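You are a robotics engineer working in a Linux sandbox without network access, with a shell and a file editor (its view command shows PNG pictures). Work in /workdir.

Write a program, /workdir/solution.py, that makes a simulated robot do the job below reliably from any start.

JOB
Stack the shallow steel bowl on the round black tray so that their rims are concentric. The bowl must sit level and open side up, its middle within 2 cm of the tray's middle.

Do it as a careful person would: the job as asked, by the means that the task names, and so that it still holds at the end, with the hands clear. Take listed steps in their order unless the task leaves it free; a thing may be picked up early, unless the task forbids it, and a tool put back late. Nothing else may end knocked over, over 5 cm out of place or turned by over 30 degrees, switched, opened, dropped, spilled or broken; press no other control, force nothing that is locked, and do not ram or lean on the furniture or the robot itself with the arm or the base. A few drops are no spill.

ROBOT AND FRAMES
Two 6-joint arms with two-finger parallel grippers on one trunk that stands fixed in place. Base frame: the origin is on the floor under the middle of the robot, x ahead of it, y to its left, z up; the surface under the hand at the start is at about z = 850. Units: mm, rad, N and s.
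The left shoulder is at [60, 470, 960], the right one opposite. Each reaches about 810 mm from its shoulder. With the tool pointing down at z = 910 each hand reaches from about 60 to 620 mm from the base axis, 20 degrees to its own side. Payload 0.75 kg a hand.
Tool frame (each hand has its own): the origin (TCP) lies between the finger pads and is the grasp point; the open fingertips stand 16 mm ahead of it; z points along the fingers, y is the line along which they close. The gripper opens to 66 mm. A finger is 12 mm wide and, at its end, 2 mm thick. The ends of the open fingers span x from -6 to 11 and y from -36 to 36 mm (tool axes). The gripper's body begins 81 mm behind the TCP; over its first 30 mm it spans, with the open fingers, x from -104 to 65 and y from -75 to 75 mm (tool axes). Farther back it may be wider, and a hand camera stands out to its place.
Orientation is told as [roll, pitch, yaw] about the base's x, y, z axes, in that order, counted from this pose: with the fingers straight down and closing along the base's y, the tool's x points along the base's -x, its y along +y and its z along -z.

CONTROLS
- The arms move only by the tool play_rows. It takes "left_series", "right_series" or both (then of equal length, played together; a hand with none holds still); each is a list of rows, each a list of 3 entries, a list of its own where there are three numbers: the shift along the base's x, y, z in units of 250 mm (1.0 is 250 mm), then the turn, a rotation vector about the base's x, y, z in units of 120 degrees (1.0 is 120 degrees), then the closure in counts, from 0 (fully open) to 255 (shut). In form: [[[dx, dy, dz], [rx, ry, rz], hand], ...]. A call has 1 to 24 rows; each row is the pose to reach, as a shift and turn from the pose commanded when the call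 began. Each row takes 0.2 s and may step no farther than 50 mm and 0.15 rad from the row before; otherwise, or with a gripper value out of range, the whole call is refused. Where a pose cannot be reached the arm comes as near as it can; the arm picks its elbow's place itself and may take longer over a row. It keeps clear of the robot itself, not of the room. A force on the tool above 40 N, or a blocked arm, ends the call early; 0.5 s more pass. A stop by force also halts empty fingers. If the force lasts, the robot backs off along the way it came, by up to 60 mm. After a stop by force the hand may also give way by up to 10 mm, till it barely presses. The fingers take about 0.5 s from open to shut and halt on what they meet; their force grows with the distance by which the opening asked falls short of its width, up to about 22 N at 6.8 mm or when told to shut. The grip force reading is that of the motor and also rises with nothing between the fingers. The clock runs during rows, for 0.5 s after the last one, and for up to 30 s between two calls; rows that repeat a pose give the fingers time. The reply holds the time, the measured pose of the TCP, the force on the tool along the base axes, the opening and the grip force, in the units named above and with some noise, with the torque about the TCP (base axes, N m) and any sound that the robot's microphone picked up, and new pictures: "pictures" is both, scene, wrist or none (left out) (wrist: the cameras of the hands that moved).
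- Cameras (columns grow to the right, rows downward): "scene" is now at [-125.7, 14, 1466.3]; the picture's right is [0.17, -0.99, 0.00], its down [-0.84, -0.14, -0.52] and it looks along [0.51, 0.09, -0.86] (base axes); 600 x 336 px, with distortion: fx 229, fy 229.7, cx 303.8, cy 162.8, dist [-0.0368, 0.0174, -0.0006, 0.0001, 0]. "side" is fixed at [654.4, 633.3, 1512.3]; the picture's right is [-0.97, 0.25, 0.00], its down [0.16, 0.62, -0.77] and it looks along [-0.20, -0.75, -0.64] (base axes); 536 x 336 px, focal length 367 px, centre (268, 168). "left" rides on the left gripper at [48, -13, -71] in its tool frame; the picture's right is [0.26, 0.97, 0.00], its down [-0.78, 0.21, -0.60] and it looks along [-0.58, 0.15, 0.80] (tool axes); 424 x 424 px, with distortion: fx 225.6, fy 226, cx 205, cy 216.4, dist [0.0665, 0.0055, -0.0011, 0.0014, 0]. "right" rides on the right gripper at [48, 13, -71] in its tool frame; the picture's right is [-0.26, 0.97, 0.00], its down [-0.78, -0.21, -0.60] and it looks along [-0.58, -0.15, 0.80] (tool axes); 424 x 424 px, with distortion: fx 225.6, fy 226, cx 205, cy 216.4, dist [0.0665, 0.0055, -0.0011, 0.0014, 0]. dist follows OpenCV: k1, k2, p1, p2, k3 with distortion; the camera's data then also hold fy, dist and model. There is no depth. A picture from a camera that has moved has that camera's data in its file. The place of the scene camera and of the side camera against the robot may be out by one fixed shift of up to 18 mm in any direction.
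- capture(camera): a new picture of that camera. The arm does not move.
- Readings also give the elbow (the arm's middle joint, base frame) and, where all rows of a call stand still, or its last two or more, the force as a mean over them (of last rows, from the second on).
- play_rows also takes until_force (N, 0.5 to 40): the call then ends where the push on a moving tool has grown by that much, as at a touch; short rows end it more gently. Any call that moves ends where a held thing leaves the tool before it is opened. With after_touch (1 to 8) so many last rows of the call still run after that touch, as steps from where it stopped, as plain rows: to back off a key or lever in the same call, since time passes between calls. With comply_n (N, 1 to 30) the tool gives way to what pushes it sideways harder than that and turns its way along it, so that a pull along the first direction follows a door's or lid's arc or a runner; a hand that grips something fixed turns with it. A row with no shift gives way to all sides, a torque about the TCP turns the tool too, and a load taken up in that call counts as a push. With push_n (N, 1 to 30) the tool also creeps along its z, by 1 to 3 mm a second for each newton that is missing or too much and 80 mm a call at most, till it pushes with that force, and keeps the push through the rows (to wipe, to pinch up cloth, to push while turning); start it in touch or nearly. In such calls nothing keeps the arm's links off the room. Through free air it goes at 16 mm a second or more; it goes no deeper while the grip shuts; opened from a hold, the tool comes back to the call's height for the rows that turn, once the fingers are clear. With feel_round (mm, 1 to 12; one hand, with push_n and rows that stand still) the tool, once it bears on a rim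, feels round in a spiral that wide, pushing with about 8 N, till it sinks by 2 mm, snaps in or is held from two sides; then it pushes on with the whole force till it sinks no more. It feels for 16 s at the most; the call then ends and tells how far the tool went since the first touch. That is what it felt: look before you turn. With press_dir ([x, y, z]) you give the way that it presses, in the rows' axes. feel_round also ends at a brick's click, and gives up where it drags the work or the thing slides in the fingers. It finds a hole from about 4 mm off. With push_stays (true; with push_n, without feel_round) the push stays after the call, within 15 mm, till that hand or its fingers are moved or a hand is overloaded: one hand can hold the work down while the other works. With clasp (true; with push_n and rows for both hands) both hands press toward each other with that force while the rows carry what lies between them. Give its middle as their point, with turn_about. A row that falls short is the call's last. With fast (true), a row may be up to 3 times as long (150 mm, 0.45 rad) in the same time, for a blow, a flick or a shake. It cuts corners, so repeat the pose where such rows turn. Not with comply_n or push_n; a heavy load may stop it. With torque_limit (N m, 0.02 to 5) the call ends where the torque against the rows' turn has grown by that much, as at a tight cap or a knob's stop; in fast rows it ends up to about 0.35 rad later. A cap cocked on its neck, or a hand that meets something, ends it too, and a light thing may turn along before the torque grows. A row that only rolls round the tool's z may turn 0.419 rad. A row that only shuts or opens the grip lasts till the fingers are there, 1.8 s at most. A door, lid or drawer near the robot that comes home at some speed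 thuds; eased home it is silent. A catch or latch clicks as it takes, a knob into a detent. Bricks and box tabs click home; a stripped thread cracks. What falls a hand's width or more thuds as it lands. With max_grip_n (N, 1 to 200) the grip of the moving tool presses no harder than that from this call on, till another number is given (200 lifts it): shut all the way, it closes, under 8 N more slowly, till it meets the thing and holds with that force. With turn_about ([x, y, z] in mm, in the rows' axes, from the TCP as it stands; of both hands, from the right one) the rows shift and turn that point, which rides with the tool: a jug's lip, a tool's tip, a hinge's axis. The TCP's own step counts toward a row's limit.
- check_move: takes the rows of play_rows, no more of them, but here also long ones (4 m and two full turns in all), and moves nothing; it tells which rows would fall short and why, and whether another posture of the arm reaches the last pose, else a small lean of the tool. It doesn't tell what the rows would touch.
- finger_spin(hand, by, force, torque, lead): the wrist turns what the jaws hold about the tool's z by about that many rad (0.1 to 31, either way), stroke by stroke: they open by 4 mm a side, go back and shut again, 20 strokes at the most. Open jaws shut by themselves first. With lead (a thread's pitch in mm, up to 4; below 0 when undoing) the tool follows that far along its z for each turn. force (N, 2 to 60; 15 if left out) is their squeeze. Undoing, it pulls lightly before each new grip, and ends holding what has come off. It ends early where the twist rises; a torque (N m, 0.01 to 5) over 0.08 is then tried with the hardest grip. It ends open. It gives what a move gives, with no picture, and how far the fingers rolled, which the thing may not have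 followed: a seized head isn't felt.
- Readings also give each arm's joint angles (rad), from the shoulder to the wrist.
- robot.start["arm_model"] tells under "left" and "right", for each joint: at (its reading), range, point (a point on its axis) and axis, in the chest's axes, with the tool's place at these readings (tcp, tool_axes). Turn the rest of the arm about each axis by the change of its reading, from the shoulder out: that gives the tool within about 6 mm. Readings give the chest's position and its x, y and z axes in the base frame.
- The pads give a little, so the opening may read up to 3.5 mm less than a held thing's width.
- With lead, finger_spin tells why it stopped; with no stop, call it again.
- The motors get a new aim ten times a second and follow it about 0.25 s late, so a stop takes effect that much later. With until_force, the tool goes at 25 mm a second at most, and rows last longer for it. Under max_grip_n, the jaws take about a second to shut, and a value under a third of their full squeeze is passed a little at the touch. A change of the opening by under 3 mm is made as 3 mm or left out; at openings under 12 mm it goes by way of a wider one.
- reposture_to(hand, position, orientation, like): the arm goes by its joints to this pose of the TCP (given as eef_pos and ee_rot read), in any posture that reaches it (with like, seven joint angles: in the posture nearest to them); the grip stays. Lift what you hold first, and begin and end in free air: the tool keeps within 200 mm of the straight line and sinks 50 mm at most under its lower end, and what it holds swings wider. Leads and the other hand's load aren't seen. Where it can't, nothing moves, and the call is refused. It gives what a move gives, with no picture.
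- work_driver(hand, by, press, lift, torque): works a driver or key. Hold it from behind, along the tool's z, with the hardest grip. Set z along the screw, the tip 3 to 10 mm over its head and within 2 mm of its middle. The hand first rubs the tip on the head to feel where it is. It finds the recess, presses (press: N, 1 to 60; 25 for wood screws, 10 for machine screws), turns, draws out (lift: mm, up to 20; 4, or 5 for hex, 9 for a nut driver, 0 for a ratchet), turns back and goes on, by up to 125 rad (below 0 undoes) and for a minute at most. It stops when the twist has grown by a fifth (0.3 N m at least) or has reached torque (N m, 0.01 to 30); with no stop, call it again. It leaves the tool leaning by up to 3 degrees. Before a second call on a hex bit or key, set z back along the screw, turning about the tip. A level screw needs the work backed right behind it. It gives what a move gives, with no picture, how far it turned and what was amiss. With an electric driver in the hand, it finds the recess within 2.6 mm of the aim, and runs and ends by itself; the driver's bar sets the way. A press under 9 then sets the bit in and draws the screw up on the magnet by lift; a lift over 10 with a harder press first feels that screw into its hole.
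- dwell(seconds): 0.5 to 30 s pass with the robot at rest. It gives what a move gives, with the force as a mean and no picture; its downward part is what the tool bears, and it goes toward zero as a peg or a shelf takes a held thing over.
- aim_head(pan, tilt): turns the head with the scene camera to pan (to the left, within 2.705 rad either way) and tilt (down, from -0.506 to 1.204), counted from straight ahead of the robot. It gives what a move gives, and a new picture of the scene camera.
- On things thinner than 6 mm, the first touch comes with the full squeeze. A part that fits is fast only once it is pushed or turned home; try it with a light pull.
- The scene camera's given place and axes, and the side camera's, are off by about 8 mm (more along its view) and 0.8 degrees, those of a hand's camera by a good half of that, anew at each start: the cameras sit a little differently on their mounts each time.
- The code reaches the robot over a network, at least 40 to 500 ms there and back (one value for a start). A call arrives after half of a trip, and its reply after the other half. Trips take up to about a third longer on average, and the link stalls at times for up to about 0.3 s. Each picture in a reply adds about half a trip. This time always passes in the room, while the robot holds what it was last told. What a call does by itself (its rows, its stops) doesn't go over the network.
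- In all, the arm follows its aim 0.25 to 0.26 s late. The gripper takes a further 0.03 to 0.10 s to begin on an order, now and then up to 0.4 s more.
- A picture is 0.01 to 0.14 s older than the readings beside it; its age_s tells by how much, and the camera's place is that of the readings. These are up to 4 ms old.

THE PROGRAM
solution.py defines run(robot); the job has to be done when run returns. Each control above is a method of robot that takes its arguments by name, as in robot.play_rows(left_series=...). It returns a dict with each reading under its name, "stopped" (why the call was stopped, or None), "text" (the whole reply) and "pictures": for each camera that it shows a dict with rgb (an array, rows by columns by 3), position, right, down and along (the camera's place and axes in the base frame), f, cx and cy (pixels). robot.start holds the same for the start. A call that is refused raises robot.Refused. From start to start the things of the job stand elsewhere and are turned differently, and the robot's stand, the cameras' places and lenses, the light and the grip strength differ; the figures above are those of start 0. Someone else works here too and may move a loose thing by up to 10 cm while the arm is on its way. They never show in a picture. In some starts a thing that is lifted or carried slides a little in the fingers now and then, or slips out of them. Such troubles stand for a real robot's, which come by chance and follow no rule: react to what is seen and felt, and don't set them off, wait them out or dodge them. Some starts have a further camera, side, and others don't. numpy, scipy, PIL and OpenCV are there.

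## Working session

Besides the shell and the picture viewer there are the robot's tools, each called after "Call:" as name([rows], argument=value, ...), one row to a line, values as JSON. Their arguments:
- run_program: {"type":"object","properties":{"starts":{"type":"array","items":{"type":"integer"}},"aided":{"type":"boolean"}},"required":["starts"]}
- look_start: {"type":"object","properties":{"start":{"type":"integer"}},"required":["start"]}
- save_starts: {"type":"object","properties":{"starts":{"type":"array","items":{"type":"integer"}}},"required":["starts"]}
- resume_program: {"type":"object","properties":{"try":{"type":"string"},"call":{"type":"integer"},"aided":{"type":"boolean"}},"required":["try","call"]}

Start 0 reads:
time_s: 0.0
left_eef_pos: [280.2, 77.6, 1091.1]
left_ee_rot: [0.012, 0.005, 0.0]
left_ft_force: [-0.3, 0.4, -1.6]
left_moment: [-0.07, -0.02, -0.02]
left_finger_gap: 66.0
left_gripper_force: 0.0
left_joint angles: [1.059, 0.36, 0.0, 0.972, 0.0, 1.824, 1.059]
left_elbow: [139.2, 329.0, 1220.1]
right_eef_pos: [299.3, -190.4, 1106.7]
right_ee_rot: [-0.009, 0.007, 0.002]
right_ft_force: [-1.1, 0.5, -0.1]
right_moment: [0.04, 0.01, 0.03]
right_finger_gap: 66.0
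right_gripper_force: 0.1
right_joint angles: [0.864, 0.051, 0.0, 1.354, 0.0, 1.749, 0.86]
right_elbow: [108.0, -413.0, 1257.0]
chest position: [0.1, 0.1, 959.9]
chest axes: [[1.0, 0.0, 0.0], [0.0, 1.0, 0.0], [0.0, 0.0, 1.0]]
head pan, tilt: [0.169, 1.03]
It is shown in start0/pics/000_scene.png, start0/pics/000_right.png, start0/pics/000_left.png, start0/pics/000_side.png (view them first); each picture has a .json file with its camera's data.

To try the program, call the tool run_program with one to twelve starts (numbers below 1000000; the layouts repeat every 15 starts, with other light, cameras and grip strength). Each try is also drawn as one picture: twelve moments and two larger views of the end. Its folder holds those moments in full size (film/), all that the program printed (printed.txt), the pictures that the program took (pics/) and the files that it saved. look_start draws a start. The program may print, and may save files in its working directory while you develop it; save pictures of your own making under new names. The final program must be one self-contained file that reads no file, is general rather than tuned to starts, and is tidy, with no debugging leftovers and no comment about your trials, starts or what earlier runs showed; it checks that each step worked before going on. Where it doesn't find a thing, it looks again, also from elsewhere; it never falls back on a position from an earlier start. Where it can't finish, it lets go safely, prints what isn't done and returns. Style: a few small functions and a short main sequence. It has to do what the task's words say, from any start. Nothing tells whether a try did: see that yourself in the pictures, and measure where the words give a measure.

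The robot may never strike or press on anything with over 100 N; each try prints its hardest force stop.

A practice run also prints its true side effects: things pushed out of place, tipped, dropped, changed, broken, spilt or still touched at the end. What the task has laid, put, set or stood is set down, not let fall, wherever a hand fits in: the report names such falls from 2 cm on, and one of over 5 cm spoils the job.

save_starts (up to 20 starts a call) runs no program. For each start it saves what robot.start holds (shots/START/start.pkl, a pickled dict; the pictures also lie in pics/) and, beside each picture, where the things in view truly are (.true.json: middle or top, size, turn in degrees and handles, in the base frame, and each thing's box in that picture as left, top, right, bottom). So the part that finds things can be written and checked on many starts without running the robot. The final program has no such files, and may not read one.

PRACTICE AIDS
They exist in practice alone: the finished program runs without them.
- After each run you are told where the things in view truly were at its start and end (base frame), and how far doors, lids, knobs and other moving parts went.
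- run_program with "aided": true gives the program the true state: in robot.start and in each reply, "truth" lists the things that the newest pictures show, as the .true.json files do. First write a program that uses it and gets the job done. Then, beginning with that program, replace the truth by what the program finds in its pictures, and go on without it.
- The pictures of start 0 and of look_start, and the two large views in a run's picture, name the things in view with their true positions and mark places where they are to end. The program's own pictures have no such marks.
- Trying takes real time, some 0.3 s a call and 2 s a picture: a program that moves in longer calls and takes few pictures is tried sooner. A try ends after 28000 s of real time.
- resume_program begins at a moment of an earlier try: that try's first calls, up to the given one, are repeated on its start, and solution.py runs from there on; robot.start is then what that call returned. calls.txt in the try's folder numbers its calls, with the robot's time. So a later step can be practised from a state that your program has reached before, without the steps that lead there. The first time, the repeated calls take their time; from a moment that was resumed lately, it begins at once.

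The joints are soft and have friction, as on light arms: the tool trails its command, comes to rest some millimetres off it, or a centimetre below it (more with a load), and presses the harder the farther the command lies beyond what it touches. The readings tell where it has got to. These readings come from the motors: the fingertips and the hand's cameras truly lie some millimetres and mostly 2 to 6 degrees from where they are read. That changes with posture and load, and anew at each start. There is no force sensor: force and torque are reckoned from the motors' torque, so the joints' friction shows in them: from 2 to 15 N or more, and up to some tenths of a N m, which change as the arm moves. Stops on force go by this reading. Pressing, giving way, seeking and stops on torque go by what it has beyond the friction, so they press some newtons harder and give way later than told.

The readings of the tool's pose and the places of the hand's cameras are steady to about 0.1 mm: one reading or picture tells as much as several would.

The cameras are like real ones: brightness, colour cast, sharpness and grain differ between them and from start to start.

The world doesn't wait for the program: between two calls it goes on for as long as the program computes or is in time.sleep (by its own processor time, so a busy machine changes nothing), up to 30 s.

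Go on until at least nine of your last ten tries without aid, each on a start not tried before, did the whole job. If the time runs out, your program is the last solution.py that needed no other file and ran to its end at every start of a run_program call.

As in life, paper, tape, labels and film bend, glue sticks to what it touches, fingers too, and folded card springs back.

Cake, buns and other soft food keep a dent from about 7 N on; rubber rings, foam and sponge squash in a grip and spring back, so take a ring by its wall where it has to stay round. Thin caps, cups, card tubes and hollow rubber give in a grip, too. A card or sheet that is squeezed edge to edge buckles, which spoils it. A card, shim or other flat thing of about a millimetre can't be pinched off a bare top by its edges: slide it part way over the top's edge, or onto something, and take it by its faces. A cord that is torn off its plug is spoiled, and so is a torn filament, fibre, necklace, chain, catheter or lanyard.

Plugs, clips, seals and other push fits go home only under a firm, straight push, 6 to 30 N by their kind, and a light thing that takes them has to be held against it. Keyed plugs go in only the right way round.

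```bash
cd /workdir; ls -laR . | head -60; cat start0/pics/*.json
```

```text
.:
total 16
drwxr-xr-x  4 agent agent 4096 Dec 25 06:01 .
drwxr-xr-x 22 root  root  4096 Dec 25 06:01 ..
drwxr-xr-x  2 agent agent 4096 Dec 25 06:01 pics
drwxr-xr-x  3 agent agent 4096 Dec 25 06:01 start0

./pics:
total 8
drwxr-xr-x 2 agent agent 4096 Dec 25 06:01 .
drwxr-xr-x 4 agent agent 4096 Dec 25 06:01 ..

./start0:
total 12
drwxr-xr-x 3 agent agent 4096 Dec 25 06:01 .
drwxr-xr-x 4 agent agent 4096 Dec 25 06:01 ..
drwxr-xr-x 2 agent agent 4096 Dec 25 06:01 pics

./start0/pics:
total 1036
drwxr-xr-x 2 agent agent   4096 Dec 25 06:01 .
drwxr-xr-x 3 agent agent   4096 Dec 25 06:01 ..
-rw-r--r-- 1 agent agent    271 Jan  1  1970 000_left.json
-rw-r--r-- 1 agent agent 263039 Jan  1  1970 000_left.png
-rw-r--r-- 1 agent agent    277 Jan  1  1970 000_right.json
-rw-r--r-- 1 agent agent 215329 Jan  1  1970 000_right.png
-rw-r--r-- 1 agent agent    274 Jan  1  1970 000_scene.json
-rw-r--r-- 1 agent agent 261623 Jan  1  1970 000_scene.png
-rw-r--r-- 1 agent agent    196 Jan  1  1970 000_side.json
-rw-r--r-- 1 agent agent 289122 Jan  1  1970 000_side.png
{"position": [232.1, 63.8, 1162.2], "right": [-0.2552, 0.9668, 0.014], "down": [0.7796, 0.1972, 0.5944], "along": [0.5719, 0.1626, -0.804], "f": 225.6, "cx": 205.0, "cy": 216.4, "fy": 226.0, "dist": [0.0665, 0.0055, -0.0011, 0.0014, 0], "model": "radial", "age_s": 0.038}{"position": [251.0, -176.7, 1177.8], "right": [0.2551, 0.9669, -0.0099], "down": [0.7802, -0.1998, 0.5928], "along": [0.5711, -0.1591, -0.8053], "f": 225.6, "cx": 205.0, "cy": 216.4, "fy": 226.0, "dist": [0.0665, 0.0055, -0.0011, 0.0014, 0], "model": "radial", "age_s": 0.044}{"position": [-125.7, 14.0, 1466.3], "right": [0.1688, -0.9857, 0.0], "down": [-0.8448, -0.1447, -0.5152], "along":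 [0.5078, 0.087, -0.8571], "f": 229.0, "cx": 303.8, "cy": 162.8, "fy": 229.7, "dist": [-0.0368, 0.0174, -0.0006, 0.0001, 0], "model": "radial", "age_s": 0.028}{"position": [654.4, 633.3, 1512.3], "right": [-0.9674, 0.2533, 0.0], "down": [0.1612, 0.6156, -0.7714], "along": [-0.1954, -0.7463, -0.6363], "f": 366.9, "cx": 268.0, "cy": 168.0, "age_s": 0.042}
```

View /workdir/start0/pics/000_scene.png

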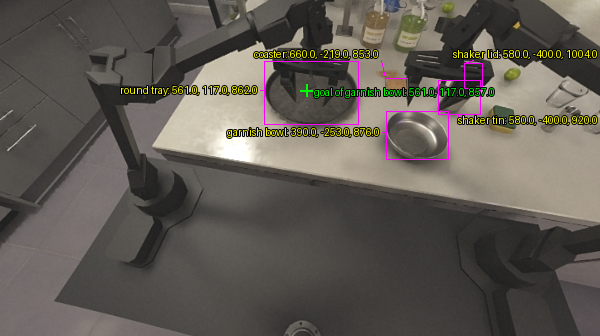

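View /workdir/start0/pics/000_right.png

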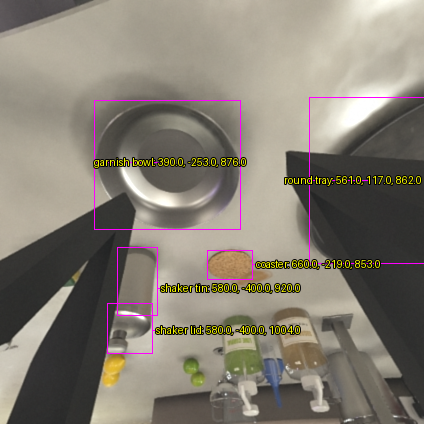

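View /workdir/start0/pics/000_left.png

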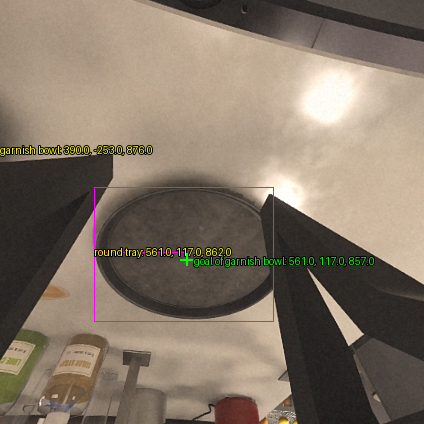

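View /workdir/start0/pics/000_side.png

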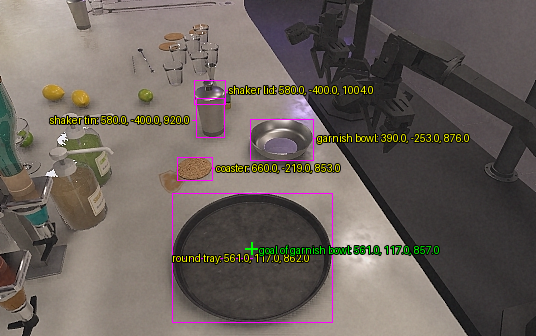

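Call:
save_starts(starts=[0,1,2,3,4,5,6,7,8,9,10,11,12,13,14,15,16,17,18,19])

```text
shots/0: start.pkl, pics/000_scene.true.json, pics/000_right.true.json, pics/000_left.true.json, pics/000_side.true.json
shots/1: start.pkl, pics/000_scene.true.json, pics/000_right.true.json, pics/000_left.true.json, pics/000_side.true.json
shots/2: start.pkl, pics/000_scene.true.json, pics/000_right.true.json, pics/000_left.true.json, pics/000_side.true.json
shots/3: start.pkl, pics/000_scene.true.json, pics/000_right.true.json, pics/000_left.true.json, pics/000_side.true.json
shots/4: start.pkl, pics/000_scene.true.json, pics/000_right.true.json, pics/000_left.true.json, pics/000_side.true.json
shots/5: start.pkl, pics/000_scene.true.json, pics/000_right.true.json, pics/000_left.true.json, pics/000_side.true.json
shots/6: start.pkl, pics/000_scene.true.json, pics/000_right.true.json, pics/000_left.true.json, pics/000_side.true.json
shots/7: start.pkl, pics/000_scene.true.json, pics/000_right.true.json, pics/000_left.true.json, pics/000_side.true.json
shots/8: start.pkl, pics/000_scene.true.json, pics/000_right.true.json, pics/000_left.true.json, pics/000_side.true.json
shots/9: start.pkl, pics/000_scene.true.json, pics/000_right.true.json, pics/000_left.true.json, pics/000_side.true.json
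shots/10: start.pkl, pics/000_scene.true.json, pics/000_right.true.json, pics/000_left.true.json, pics/000_side.true.json
shots/11: start.pkl, pics/000_scene.true.json, pics/000_right.true.json, pics/000_left.true.json, pics/000_side.true.json
shots/12: start.pkl, pics/000_scene.true.json, pics/000_right.true.json, pics/000_left.true.json, pics/000_side.true.json
shots/13: start.pkl, pics/000_scene.true.json, pics/000_right.true.json, pics/000_left.true.json, pics/000_side.true.json
shots/14: start.pkl, pics/000_scene.true.json, pics/000_right.true.json, pics/000_left.true.json, pics/000_side.true.json
shots/15: start.pkl, pics/000_scene.true.json, pics/000_right.true.json, pics/000_left.true.json, pics/000_side.true.json
shots/16: start.pkl, pics/000_scene.true.json, pics/000_right.true.json, pics/000_left.true.json, pics/000_side.true.json
shots/17: start.pkl, pics/000_scene.true.json, pics/000_right.true.json, pics/000_left.true.json, pics/000_side.true.json
shots/18: start.pkl, pics/000_scene.true.json, pics/000_right.true.json, pics/000_left.true.json, pics/000_side.true.json
shots/19: start.pkl, pics/000_scene.true.json, pics/000_right.true.json, pics/000_left.true.json, pics/000_side.true.json
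```

```bash
cd /workdir; ls shots/0 shots/0/pics; cat shots/0/pics/000_scene.true.json; echo; python3 -c "
import pickle
s=pickle.load(open('shots/0/start.pkl','rb'))
for k,v in s.items():
    if k=='pictures':
        for c,p in v.items(): print(c,{a:(b if a!='rgb' else b.shape) for a,b in p.items()})
    else: print(k,repr(v))
"; nproc; python3 -c "import cv2,scipy,numpy;print(cv2.__version__,scipy.__version__,numpy.__version__)"
```

```text
shots/0:
pics
start.pkl

shots/0/pics:
000_left.json
000_left.png
000_left.true.json
000_right.json
000_right.png
000_right.true.json
000_scene.json
000_scene.png
000_scene.true.json
000_side.json
000_side.png
000_side.true.json
{"time_s": 0.0, "things": [{"name": "garnish bowl", "centre": [390.0, -253.0, 876.0], "size": [190.0, 185.0, 51.0], "yaw": -101.0, "tilt": 0, "foot_top_z": [850.0, 901.0], "box": [386, 111, 448, 159]}, {"name": "round tray", "centre": [561.0, 117.0, 862.0], "size": [350.0, 350.0, 24.0], "yaw": 20.0, "tilt": 0, "foot_top_z": [850.0, 874.0], "box": [264, 61, 358, 124]}, {"name": "shaker lid", "centre": [580.0, -400.0, 1004.0], "size": [93.0, 93.0, 48.0], "yaw": -90.0, "tilt": 0, "foot_top_z": [980.0, 1028.0], "box": [464, 63, 482, 88]}, {"name": "shaker tin", "centre": [580.0, -400.0, 920.0], "size": [87.0, 85.0, 140.0], "yaw": -90.0, "tilt": 0, "foot_top_z": [850.0, 990.0], "box": [438, 80, 480, 114]}, {"name": "coaster", "centre": [660.0, -219.0, 853.0], "size": [100.0, 100.0, 6.0], "yaw": -90.0, "tilt": 0, "foot_top_z": [850.0, 856.0], "box": [385, 78, 407, 95]}]}
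stopped None
text 'time_s: 0.0\nleft_eef_pos: [280.2, 77.6, 1091.1]\nleft_ee_rot: [0.012, 0.005, 0.0]\nleft_ft_force: [-0.3, 0.4, -1.6]\nleft_moment: [-0.07, -0.02, -0.02]\nleft_finger_gap: 66.0\nleft_gripper_force: 0.0\nleft_joint angles: [1.059, 0.36, 0.0, 0.972, 0.0, 1.824, 1.059]\nleft_elbow: [139.2, 329.0, 1220.1]\nright_eef_pos: [299.3, -190.4, 1106.7]\nright_ee_rot: [-0.009, 0.007, 0.002]\nright_ft_force: [-1.1, 0.5, -0.1]\nright_moment: [0.04, 0.01, 0.03]\nright_finger_gap: 66.0\nright_gripper_force: 0.1\nright_joint angles: [0.864, 0.051, 0.0, 1.354, 0.0, 1.749, 0.86]\nright_elbow: [108.0, -413.0, 1257.0]\nchest position: [0.1, 0.1, 959.9]\nchest axes: [[1.0, 0.0, 0.0], [0.0, 1.0, 0.0], [0.0, 0.0, 1.0]]\nhead pan, tilt: [0.169, 1.03]'
time_s 0.0
left_eef_pos [280.2, 77.6, 1091.1]
left_ee_rot [0.012, 0.005, 0.0]
left_ft_force [-0.3, 0.4, -1.6]
left_moment [-0.07, -0.02, -0.02]
left_finger_gap 66.0
left_gripper_force 0.0
left_joint angles [1.059, 0.36, 0.0, 0.972, 0.0, 1.824, 1.059]
left_elbow [139.2, 329.0, 1220.1]
right_eef_pos [299.3, -190.4, 1106.7]
right_ee_rot [-0.009, 0.007, 0.002]
right_ft_force [-1.1, 0.5, -0.1]
right_moment [0.04, 0.01, 0.03]
right_finger_gap 66.0
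right_gripper_force 0.1
right_joint angles [0.864, 0.051, 0.0, 1.354, 0.0, 1.749, 0.86]
right_elbow [108.0, -413.0, 1257.0]
chest position [0.1, 0.1, 959.9]
chest axes [[1.0, 0.0, 0.0], [0.0, 1.0, 0.0], [0.0, 0.0, 1.0]]
head pan, tilt [0.169, 1.03]
scene {'position': array([-125.7,   14. , 1466.3]), 'right': array([ 0.1688, -0.9857,  0.    ]), 'down': array([-0.8448, -0.1447, -0.5152]), 'along': array([ 0.5078,  0.087 , -0.8571]), 'f': 229.0, 'cx': 303.8, 'cy': 162.8, 'fy': 229.7, 'dist': array([-0.0368,  0.0174, -0.0006,  0.0001,  0.    ]), 'model': 'radial', 'age_s': 0.028, 'rgb': (336, 600, 3)}
right {'position': array([ 251. , -176.7, 1177.8]), 'right': array([ 0.2551,  0.9669, -0.0099]), 'down': array([ 0.7802, -0.1998,  0.5928]), 'along': array([ 0.5711, -0.1591, -0.8053]), 'f': 225.6, 'cx': 205.0, 'cy': 216.4, 'fy': 226.0, 'dist': array([ 0.0665,  0.0055, -0.0011,  0.0014,  0.    ]), 'model': 'radial', 'age_s': 0.044, 'rgb': (424, 424, 3)}
left {'position': array([ 232.1,   63.8, 1162.2]), 'right': array([-0.2552,  0.9668,  0.014 ]), 'down': array([0.7796, 0.1972, 0.5944]), 'along': array([ 0.5719,  0.1626, -0.804 ]), 'f': 225.6, 'cx': 205.0, 'cy': 216.4, 'fy': 226.0, 'dist': array([ 0.0665,  0.0055, -0.0011,  0.0014,  0.    ]), 'model': 'radial', 'age_s': 0.038, 'rgb': (424, 424, 3)}
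side {'position': array([ 654.4,  633.3, 1512.3]), 'right': array([-0.9674,  0.2533,  0.    ]), 'down': array([ 0.1612,  0.6156, -0.7714]), 'along': array([-0.1954, -0.7463, -0.6363]), 'f': 366.9, 'cx': 268.0, 'cy': 168.0, 'age_s': 0.042, 'rgb': (336, 536, 3)}
arm_model {'left': {'at': [1.05976, 0.35954, 0.0, 0.97232, -0.0007, 1.82352, 1.05872], 'range': [[-3.05433, 3.05433], [-1.81514, 1.22173], [0.0, 0.0], [0.03491, 3.10669], [-3.05433, 3.05433], [-1.8326, 2.19911], [-3.05433, 3.05433]], 'point': [[60.0, 470.0, -48.0], [60.0, 470.0, 0.0], [60.0, 470.0, 0.0], [138.9, 329.3, 259.9], [233.9, 159.8, 307.2], [281.4, 75.1, 330.9], [280.8, 76.4, 226.1]], 'axis': [[0.0, 0.0, -1.0], [0.8722, 0.4891, 0.0], [0.0, 0.0, 0.0], [0.8722, 0.4891, 0.0], [-0.4752, 0.8474, -0.2367], [0.8721, 0.4893, 0.0007], [0.0061, -0.0123, 0.9999]], 'slides': [False, False, False, False, False, False, False], 'tcp': [280.3, 77.6, 131.1], 'tool_axes': [[-1.0, -0.0001, 0.0053], [0.0, 0.9999, 0.0123], [-0.0053, 0.0123, -0.9999]]}, 'right': {'at': [0.86341, 0.04992, 0.0, 1.35385, -0.00035, 1.74952, 0.86097], 'range': [[-3.05433, 3.05433], [-1.81514, 1.22173], [0.0, 0.0], [0.03491, 3.10669], [-3.05433, 3.05433], [-1.8326, 2.19911], [-3.05433, 3.05433]], 'point': [[60.0, -470.0, -48.1], [60.0, -470.0, 0.0], [60.0, -470.0, 0.0], [108.4, -413.4, 296.7], [236.5, -263.5, 329.9], [300.6, -188.6, 346.5], [299.8, -189.5, 241.8]], 'axis': [[0.0, 0.0, 1.0], [-0.7601, 0.6498, 0.0], [0.0, 0.0, 0.0], [-0.7601, 0.6498, 0.0], [0.6407, 0.7495, 0.1663], [-0.7601, 0.6498, -0.0003], [-0.0074, -0.0091, -0.9999]], 'slides': [False, False, False, False, False, False, False], 'tcp': [299.2, -190.4, 146.8], 'tool_axes': [[-1.0, -0.0017, 0.0066], [-0.0017, 1.0, -0.0091], [-0.0066, -0.0091, -0.9999]]}}
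2
4.12.0 1.16.1 2.3.5
```

```bash
cd /workdir; python3 -c "
import pickle,json,glob
for i in range(20):
    s=pickle.load(open(f'shots/{i}/start.pkl','rb'))
    T={}
    for f in glob.glob(f'shots/{i}/pics/*.true.json'):
        d=json.load(open(f))
        for t in (d if isinstance(d,list) else d.get('things',d)):
            T[t['name']]=t
    print(i,list(s['pictures']),s['left_eef_pos'],s['right_eef_pos'],s.get('head pan, tilt'),s.get('chest position'))
    for n,t in T.items(): print('    ',{k:v for k,v in t.items() if k!='box'})
"
```

```text
0 ['scene', 'right', 'left', 'side'] [280.2, 77.6, 1091.1] [299.3, -190.4, 1106.7] [0.169, 1.03] [0.1, 0.1, 959.9]
     {'name': 'garnish bowl', 'centre': [390.0, -253.0, 876.0], 'size': [190.0, 185.0, 51.0], 'yaw': -101.0, 'tilt': 0, 'foot_top_z': [850.0, 901.0]}
     {'name': 'round tray', 'centre': [561.0, 117.0, 862.0], 'size': [350.0, 350.0, 24.0], 'yaw': 20.0, 'tilt': 0, 'foot_top_z': [850.0, 874.0]}
     {'name': 'shaker lid', 'centre': [580.0, -400.0, 1004.0], 'size': [93.0, 93.0, 48.0], 'yaw': -90.0, 'tilt': 0, 'foot_top_z': [980.0, 1028.0]}
     {'name': 'shaker tin', 'centre': [580.0, -400.0, 920.0], 'size': [87.0, 85.0, 140.0], 'yaw': -90.0, 'tilt': 0, 'foot_top_z': [850.0, 990.0]}
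     {'name': 'coaster', 'centre': [660.0, -219.0, 853.0], 'size': [100.0, 100.0, 6.0], 'yaw': -90.0, 'tilt': 0, 'foot_top_z': [850.0, 856.0]}
1 ['scene', 'right', 'left', 'side'] [320.2, 150.9, 1052.3] [321.7, -147.9, 1052.9] [0.201, 0.894] [-0.1, -0.0, 960.0]
     {'name': 'garnish bowl', 'centre': [304.0, -247.0, 876.0], 'size': [190.0, 185.0, 51.0], 'yaw': -158.0, 'tilt': 0, 'foot_top_z': [850.0, 901.0]}
     {'name': 'round tray', 'centre': [416.0, 295.0, 862.0], 'size': [350.0, 350.0, 24.0], 'yaw': -23.0, 'tilt': 0, 'foot_top_z': [850.0, 874.0]}
     {'name': 'coaster', 'centre': [530.0, -150.0, 853.0], 'size': [100.0, 100.0, 6.0], 'yaw': -90.0, 'tilt': 0, 'foot_top_z': [850.0, 856.0]}
     {'name': 'shaker lid', 'centre': [580.0, -450.0, 1004.0], 'size': [93.0, 93.0, 48.0], 'yaw': -90.0, 'tilt': 0, 'foot_top_z': [980.0, 1028.0]}
     {'name': 'shaker tin', 'centre': [580.0, -450.0, 920.0], 'size': [87.0, 85.0, 140.0], 'yaw': -90.0, 'tilt': 0, 'foot_top_z': [850.0, 990.0]}
2 ['scene', 'right', 'left', 'side'] [313.1, 277.3, 1143.7] [290.2, -1.0, 1050.8] [0.375, 1.035] [-0.1, 0.1, 960.0]
     {'name': 'garnish bowl', 'centre': [412.0, -85.0, 876.0], 'size': [190.0, 185.0, 51.0], 'yaw': 140.0, 'tilt': 0, 'foot_top_z': [850.0, 901.0]}
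     {'name': 'round tray', 'centre': [465.0, 409.0, 862.0], 'size': [350.0, 350.0, 24.0], 'yaw': 132.0, 'tilt': 0, 'foot_top_z': [850.0, 874.0]}
     {'name': 'coaster', 'centre': [660.0, -13.0, 853.0], 'size': [100.0, 100.0, 6.0], 'yaw': -90.0, 'tilt': 0, 'foot_top_z': [850.0, 856.0]}
3 ['scene', 'right', 'left', 'side'] [361.6, 317.0, 1081.5] [284.5, -54.0, 1051.5] [0.375, 1.012] [-0.0, -0.1, 960.0]
     {'name': 'garnish bowl', 'centre': [390.0, -93.0, 876.0], 'size': [190.0, 185.0, 51.0], 'yaw': 14.0, 'tilt': 0, 'foot_top_z': [850.0, 901.0]}
     {'name': 'round tray', 'centre': [441.0, 328.0, 862.0], 'size': [350.0, 350.0, 24.0], 'yaw': -87.0, 'tilt': 0, 'foot_top_z': [850.0, 874.0]}
4 ['scene', 'right', 'left', 'side'] [326.4, 334.0, 1091.6] [289.1, -22.9, 1050.8] [0.195, 0.953] [0.0, 0.1, 960.0]
     {'name': 'garnish bowl', 'centre': [318.0, -54.0, 876.0], 'size': [190.0, 185.0, 51.0], 'yaw': -3.0, 'tilt': 0, 'foot_top_z': [850.0, 901.0]}
     {'name': 'round tray', 'centre': [432.0, 324.0, 862.0], 'size': [350.0, 350.0, 24.0], 'yaw': -80.0, 'tilt': 0, 'foot_top_z': [850.0, 874.0]}
     {'name': 'coaster', 'centre': [660.0, -31.0, 853.0], 'size': [100.0, 100.0, 6.0], 'yaw': -90.0, 'tilt': 0, 'foot_top_z': [850.0, 856.0]}
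5 ['scene', 'right', 'left', 'side'] [327.9, 318.0, 1085.9] [288.0, -31.6, 1050.7] [0.457, 1.011] [0.0, -0.1, 959.8]
     {'name': 'garnish bowl', 'centre': [389.0, -28.0, 876.0], 'size': [190.0, 185.0, 51.0], 'yaw': 14.0, 'tilt': 0, 'foot_top_z': [850.0, 901.0]}
     {'name': 'round tray', 'centre': [540.0, 315.0, 862.0], 'size': [350.0, 350.0, 24.0], 'yaw': 169.0, 'tilt': 0, 'foot_top_z': [850.0, 874.0]}
     {'name': 'coaster', 'centre': [660.0, 19.0, 853.0], 'size': [100.0, 100.0, 6.0], 'yaw': -90.0, 'tilt': 0, 'foot_top_z': [850.0, 856.0]}
6 ['scene', 'right', 'left', 'side'] [404.3, 268.4, 1051.5] [285.0, -53.6, 1051.3] [0.314, 1.012] [0.1, 0.1, 960.0]
     {'name': 'garnish bowl', 'centre': [389.0, -159.0, 876.0], 'size': [190.0, 185.0, 51.0], 'yaw': -174.0, 'tilt': 0, 'foot_top_z': [850.0, 901.0]}
     {'name': 'round tray', 'centre': [453.0, 280.0, 862.0], 'size': [350.0, 350.0, 24.0], 'yaw': 12.0, 'tilt': 0, 'foot_top_z': [850.0, 874.0]}
     {'name': 'coaster', 'centre': [679.0, -100.0, 853.0], 'size': [100.0, 100.0, 6.0], 'yaw': -90.0, 'tilt': 0, 'foot_top_z': [850.0, 856.0]}
7 ['scene', 'right', 'left', 'side'] [315.9, 161.0, 1097.8] [330.6, -126.4, 1052.2] [0.375, 0.953] [-0.1, 0.0, 959.9]
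     {'name': 'garnish bowl', 'centre': [348.0, -199.0, 876.0], 'size': [190.0, 185.0, 51.0], 'yaw': 63.0, 'tilt': 0, 'foot_top_z': [850.0, 901.0]}
     {'name': 'round tray', 'centre': [421.0, 305.0, 862.0], 'size': [350.0, 350.0, 24.0], 'yaw': -155.0, 'tilt': 0, 'foot_top_z': [850.0, 874.0]}
     {'name': 'coaster', 'centre': [549.0, -100.0, 853.0], 'size': [100.0, 100.0, 6.0], 'yaw': -90.0, 'tilt': 0, 'foot_top_z': [850.0, 856.0]}
     {'name': 'shaker lid', 'centre': [580.0, -400.0, 1004.0], 'size': [93.0, 93.0, 48.0], 'yaw': -90.0, 'tilt': 0, 'foot_top_z': [980.0, 1028.0]}
     {'name': 'shaker tin', 'centre': [580.0, -400.0, 920.0], 'size': [87.0, 85.0, 140.0], 'yaw': -90.0, 'tilt': 0, 'foot_top_z': [850.0, 990.0]}
8 ['scene', 'right', 'left', 'side'] [332.9, 121.0, 1051.6] [314.8, -162.3, 1096.0] [0.093, 1.061] [0.3, -0.1, 960.0]
     {'name': 'garnish bowl', 'centre': [409.0, -223.0, 876.0], 'size': [190.0, 185.0, 51.0], 'yaw': -19.0, 'tilt': 0, 'foot_top_z': [850.0, 901.0]}
     {'name': 'round tray', 'centre': [514.0, 190.0, 862.0], 'size': [350.0, 350.0, 24.0], 'yaw': -52.0, 'tilt': 0, 'foot_top_z': [850.0, 874.0]}
     {'name': 'shaker lid', 'centre': [630.0, -350.0, 1004.0], 'size': [93.0, 93.0, 48.0], 'yaw': -90.0, 'tilt': 0, 'foot_top_z': [980.0, 1028.0]}
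     {'name': 'shaker tin', 'centre': [630.0, -350.0, 920.0], 'size': [87.0, 85.0, 140.0], 'yaw': -90.0, 'tilt': 0, 'foot_top_z': [850.0, 990.0]}
     {'name': 'bar power switch', 'centre': [203.0, -230.0, 673.0], 'handles': [[196.0, -230.0, 672.0]], 'moves': 'turns', 'axis': [1.0, 0.0, 0.0], 'pivot': [214.0, -230.0, 672.0], 'now': 90.0, 'shut_open': [0.0, 90.0]}
9 ['scene', 'right', 'left', 'side'] [327.6, 136.3, 1051.7] [266.7, -114.2, 1101.6] [0.07, 0.834] [0.1, 0.0, 960.0]
     {'name': 'garnish bowl', 'centre': [321.0, -250.0, 876.0], 'size': [190.0, 185.0, 51.0], 'yaw': -164.0, 'tilt': 0, 'foot_top_z': [850.0, 901.0]}
     {'name': 'round tray', 'centre': [401.0, 252.0, 862.0], 'size': [350.0, 350.0, 24.0], 'yaw': 139.0, 'tilt': 0, 'foot_top_z': [850.0, 874.0]}
     {'name': 'shaker lid', 'centre': [580.0, -350.0, 1004.0], 'size': [93.0, 93.0, 48.0], 'yaw': -90.0, 'tilt': 0, 'foot_top_z': [980.0, 1028.0]}
     {'name': 'shaker tin', 'centre': [580.0, -350.0, 920.0], 'size': [87.0, 85.0, 140.0], 'yaw': -90.0, 'tilt': 0, 'foot_top_z': [850.0, 990.0]}
10 ['scene', 'right', 'left', 'side'] [285.7, 52.6, 1051.5] [361.4, -211.2, 1053.3] [-0.291, 0.822] [-0.0, -0.1, 960.1]
     {'name': 'garnish bowl', 'centre': [424.0, -279.0, 876.0], 'size': [190.0, 185.0, 51.0], 'yaw': -103.0, 'tilt': 0, 'foot_top_z': [850.0, 901.0]}
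     {'name': 'round tray', 'centre': [669.0, 118.0, 862.0], 'size': [350.0, 350.0, 24.0], 'yaw': 165.0, 'tilt': 0, 'foot_top_z': [850.0, 874.0]}
     {'name': 'shaker lid', 'centre': [630.0, -400.0, 1004.0], 'size': [93.0, 93.0, 48.0], 'yaw': -90.0, 'tilt': 0, 'foot_top_z': [980.0, 1028.0]}
     {'name': 'shaker tin', 'centre': [630.0, -400.0, 920.0], 'size': [87.0, 85.0, 140.0], 'yaw': -90.0, 'tilt': 0, 'foot_top_z': [850.0, 990.0]}
     {'name': 'coaster', 'centre': [710.0, -224.0, 853.0], 'size': [100.0, 100.0, 6.0], 'yaw': -90.0, 'tilt': 0, 'foot_top_z': [850.0, 856.0]}
11 ['scene', 'right', 'left', 'side'] [363.8, 206.9, 1053.3] [343.9, -698.0, 1039.3] [0.305, 0.869] [-0.1, -0.0, 960.0]
     {'name': 'garnish bowl', 'centre': [624.0, -170.0, 876.0], 'size': [190.0, 185.0, 51.0], 'yaw': 2.0, 'tilt': 0, 'foot_top_z': [850.0, 901.0]}
     {'name': 'round tray', 'centre': [544.0, 254.0, 862.0], 'size': [350.0, 350.0, 24.0], 'yaw': -81.0, 'tilt': 0, 'foot_top_z': [850.0, 874.0]}
     {'name': 'jigger', 'centre': [540.0, -680.0, 894.0], 'size': [44.0, 42.0, 88.0], 'yaw': -90.0, 'tilt': 0, 'foot_top_z': [850.0, 938.0]}
     {'name': 'plastic cup', 'centre': [650.0, -940.0, 887.0], 'size': [76.0, 76.0, 74.0], 'yaw': -50.0, 'tilt': 0, 'foot_top_z': [850.0, 924.0]}
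     {'name': 'sponge', 'centre': [540.0, -520.0, 866.0], 'corners': [[589.0, -498.0, 853.0], [501.0, -483.0, 853.0], [491.0, -542.0, 867.0], [579.0, -557.0, 879.0]], 'top_z': 882.0}
     {'name': 'shaker lid', 'centre': [580.0, -350.0, 1004.0], 'size': [93.0, 93.0, 48.0], 'yaw': -90.0, 'tilt': 0, 'foot_top_z': [980.0, 1028.0]}
     {'name': 'shaker tin', 'centre': [580.0, -350.0, 920.0], 'size': [87.0, 85.0, 140.0], 'yaw': -90.0, 'tilt': 0, 'foot_top_z': [850.0, 990.0]}
12 ['scene', 'right', 'left', 'side'] [325.1, 141.4, 1052.3] [327.6, -133.6, 1052.2] [0.002, 0.836] [-0.2, -0.0, 960.0]
     {'name': 'garnish bowl', 'centre': [426.0, -230.0, 876.0], 'size': [190.0, 185.0, 51.0], 'yaw': -34.0, 'tilt': 0, 'foot_top_z': [850.0, 901.0]}
     {'name': 'round tray', 'centre': [514.0, 240.0, 862.0], 'size': [350.0, 350.0, 24.0], 'yaw': -156.0, 'tilt': 0, 'foot_top_z': [850.0, 874.0]}
     {'name': 'coaster', 'centre': [660.0, -190.0, 853.0], 'size': [100.0, 100.0, 6.0], 'yaw': -90.0, 'tilt': 0, 'foot_top_z': [850.0, 856.0]}
     {'name': 'shaker lid', 'centre': [580.0, -450.0, 1004.0], 'size': [93.0, 93.0, 48.0], 'yaw': -90.0, 'tilt': 0, 'foot_top_z': [980.0, 1028.0]}
     {'name': 'shaker tin', 'centre': [580.0, -450.0, 920.0], 'size': [87.0, 85.0, 140.0], 'yaw': -90.0, 'tilt': 0, 'foot_top_z': [850.0, 990.0]}
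13 ['scene', 'right', 'left', 'side'] [360.0, 292.7, 1053.5] [281.5, -71.5, 1074.8] [0.288, 0.785] [-0.0, -0.1, 960.1]
     {'name': 'garnish bowl', 'centre': [433.0, -114.0, 876.0], 'size': [190.0, 185.0, 51.0], 'yaw': 161.0, 'tilt': 0, 'foot_top_z': [850.0, 901.0]}
     {'name': 'round tray', 'centre': [456.0, 343.0, 862.0], 'size': [350.0, 350.0, 24.0], 'yaw': -141.0, 'tilt': 0, 'foot_top_z': [850.0, 874.0]}
     {'name': 'coaster', 'centre': [626.0, -100.0, 853.0], 'size': [100.0, 100.0, 6.0], 'yaw': -90.0, 'tilt': 0, 'foot_top_z': [850.0, 856.0]}
14 ['scene', 'right', 'left', 'side'] [332.3, 122.9, 1052.2] [267.2, -112.3, 1103.0] [-0.094, 0.777] [-0.0, -0.0, 960.0]
     {'name': 'garnish bowl', 'centre': [349.0, -182.0, 876.0], 'size': [190.0, 185.0, 51.0], 'yaw': -14.0, 'tilt': 0, 'foot_top_z': [850.0, 901.0]}
     {'name': 'round tray', 'centre': [441.0, 150.0, 862.0], 'size': [350.0, 350.0, 24.0], 'yaw': 175.0, 'tilt': 0, 'foot_top_z': [850.0, 874.0]}
     {'name': 'coaster', 'centre': [539.0, -150.0, 853.0], 'size': [100.0, 100.0, 6.0], 'yaw': -90.0, 'tilt': 0, 'foot_top_z': [850.0, 856.0]}
15 ['scene', 'right', 'left', 'side'] [276.8, 88.5, 1051.9] [350.5, -229.0, 1085.2] [-0.201, 0.675] [0.1, -0.1, 960.0]
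     {'name': 'garnish bowl', 'centre': [390.0, -253.0, 876.0], 'size': [190.0, 185.0, 51.0], 'yaw': -101.0, 'tilt': 0, 'foot_top_z': [850.0, 901.0]}
     {'name': 'round tray', 'centre': [561.0, 117.0, 862.0], 'size': [350.0, 350.0, 24.0], 'yaw': 20.0, 'tilt': 0, 'foot_top_z': [850.0, 874.0]}
     {'name': 'shaker lid', 'centre': [580.0, -400.0, 1004.0], 'size': [93.0, 93.0, 48.0], 'yaw': -90.0, 'tilt': 0, 'foot_top_z': [980.0, 1028.0]}
     {'name': 'shaker tin', 'centre': [580.0, -400.0, 920.0], 'size': [87.0, 85.0, 140.0], 'yaw': -90.0, 'tilt': 0, 'foot_top_z': [850.0, 990.0]}
     {'name': 'coaster', 'centre': [660.0, -219.0, 853.0], 'size': [100.0, 100.0, 6.0], 'yaw': -90.0, 'tilt': 0, 'foot_top_z': [850.0, 856.0]}
16 ['scene', 'right', 'left', 'side'] [263.7, 120.8, 1092.8] [276.4, -88.7, 1094.3] [0.084, 0.843] [-0.2, -0.2, 959.9]
     {'name': 'garnish bowl', 'centre': [304.0, -247.0, 876.0], 'size': [190.0, 185.0, 51.0], 'yaw': -158.0, 'tilt': 0, 'foot_top_z': [850.0, 901.0]}
     {'name': 'round tray', 'centre': [416.0, 295.0, 862.0], 'size': [350.0, 350.0, 24.0], 'yaw': -23.0, 'tilt': 0, 'foot_top_z': [850.0, 874.0]}
     {'name': 'coaster', 'centre': [530.0, -150.0, 853.0], 'size': [100.0, 100.0, 6.0], 'yaw': -90.0, 'tilt': 0, 'foot_top_z': [850.0, 856.0]}
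17 ['scene', 'right', 'left', 'side'] [407.5, 322.3, 1053.0] [288.4, -29.6, 1051.4] [0.461, 0.785] [-0.1, 0.2, 960.0]
     {'name': 'garnish bowl', 'centre': [412.0, -85.0, 876.0], 'size': [190.0, 185.0, 51.0], 'yaw': 140.0, 'tilt': 0, 'foot_top_z': [850.0, 901.0]}
     {'name': 'round tray', 'centre': [465.0, 409.0, 862.0], 'size': [350.0, 350.0, 24.0], 'yaw': 132.0, 'tilt': 0, 'foot_top_z': [850.0, 874.0]}
     {'name': 'coaster', 'centre': [660.0, -13.0, 853.0], 'size': [100.0, 100.0, 6.0], 'yaw': -90.0, 'tilt': 0, 'foot_top_z': [850.0, 856.0]}
18 ['scene', 'right', 'left', 'side'] [302.3, 290.1, 1162.7] [289.6, -9.8, 1050.7] [0.213, 1.011] [0.2, 0.1, 960.0]
     {'name': 'garnish bowl', 'centre': [390.0, -93.0, 876.0], 'size': [190.0, 185.0, 51.0], 'yaw': 14.0, 'tilt': 0, 'foot_top_z': [850.0, 901.0]}
     {'name': 'round tray', 'centre': [441.0, 328.0, 862.0], 'size': [350.0, 350.0, 24.0], 'yaw': -87.0, 'tilt': 0, 'foot_top_z': [850.0, 874.0]}
19 ['scene', 'right', 'left', 'side'] [304.1, 288.2, 1176.7] [289.2, -24.1, 1051.0] [0.305, 0.853] [-0.1, -0.2, 960.0]
     {'name': 'garnish bowl', 'centre': [318.0, -54.0, 876.0], 'size': [190.0, 185.0, 51.0], 'yaw': -3.0, 'tilt': 0, 'foot_top_z': [850.0, 901.0]}
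     {'name': 'round tray', 'centre': [432.0, 324.0, 862.0], 'size': [350.0, 350.0, 24.0], 'yaw': -80.0, 'tilt': 0, 'foot_top_z': [850.0, 874.0]}
     {'name': 'coaster', 'centre': [660.0, -31.0, 853.0], 'size': [100.0, 100.0, 6.0], 'yaw': -90.0, 'tilt': 0, 'foot_top_z': [850.0, 856.0]}
```

```bash
cd /workdir; mkdir -p dev; cat > dev/mont.py <<'E'
import pickle,sys,numpy as np,cv2
def mont(ims,cols):
    h=max(i.shape[0] for i in ims);w=max(i.shape[1] for i in ims)
    rows=(len(ims)+cols-1)//cols
    M=np.zeros((rows*h,cols*w,3),np.uint8)
    for k,i in enumerate(ims):
        r,c=divmod(k,cols);M[r*h:r*h+i.shape[0],c*w:c*w+i.shape[1]]=i
    return M
if __name__=='__main__':
  for cam,cols in (('scene',3),('side',3),('right',4),('left',4)):
    ims=[]
    for i in range(15):
        s=pickle.load(open(f'shots/{i}/start.pkl','rb'))
        im=s['pictures'][cam]['rgb'][:,:,::-1].copy()
        cv2.putText(im,str(i),(5,20),0,0.7,(0,255,255),2)
        ims.append(im)
    cv2.imwrite(f'dev/m_{cam}.png',mont(ims,cols))
E
python3 dev/mont.py
```

```text
(no output)
```

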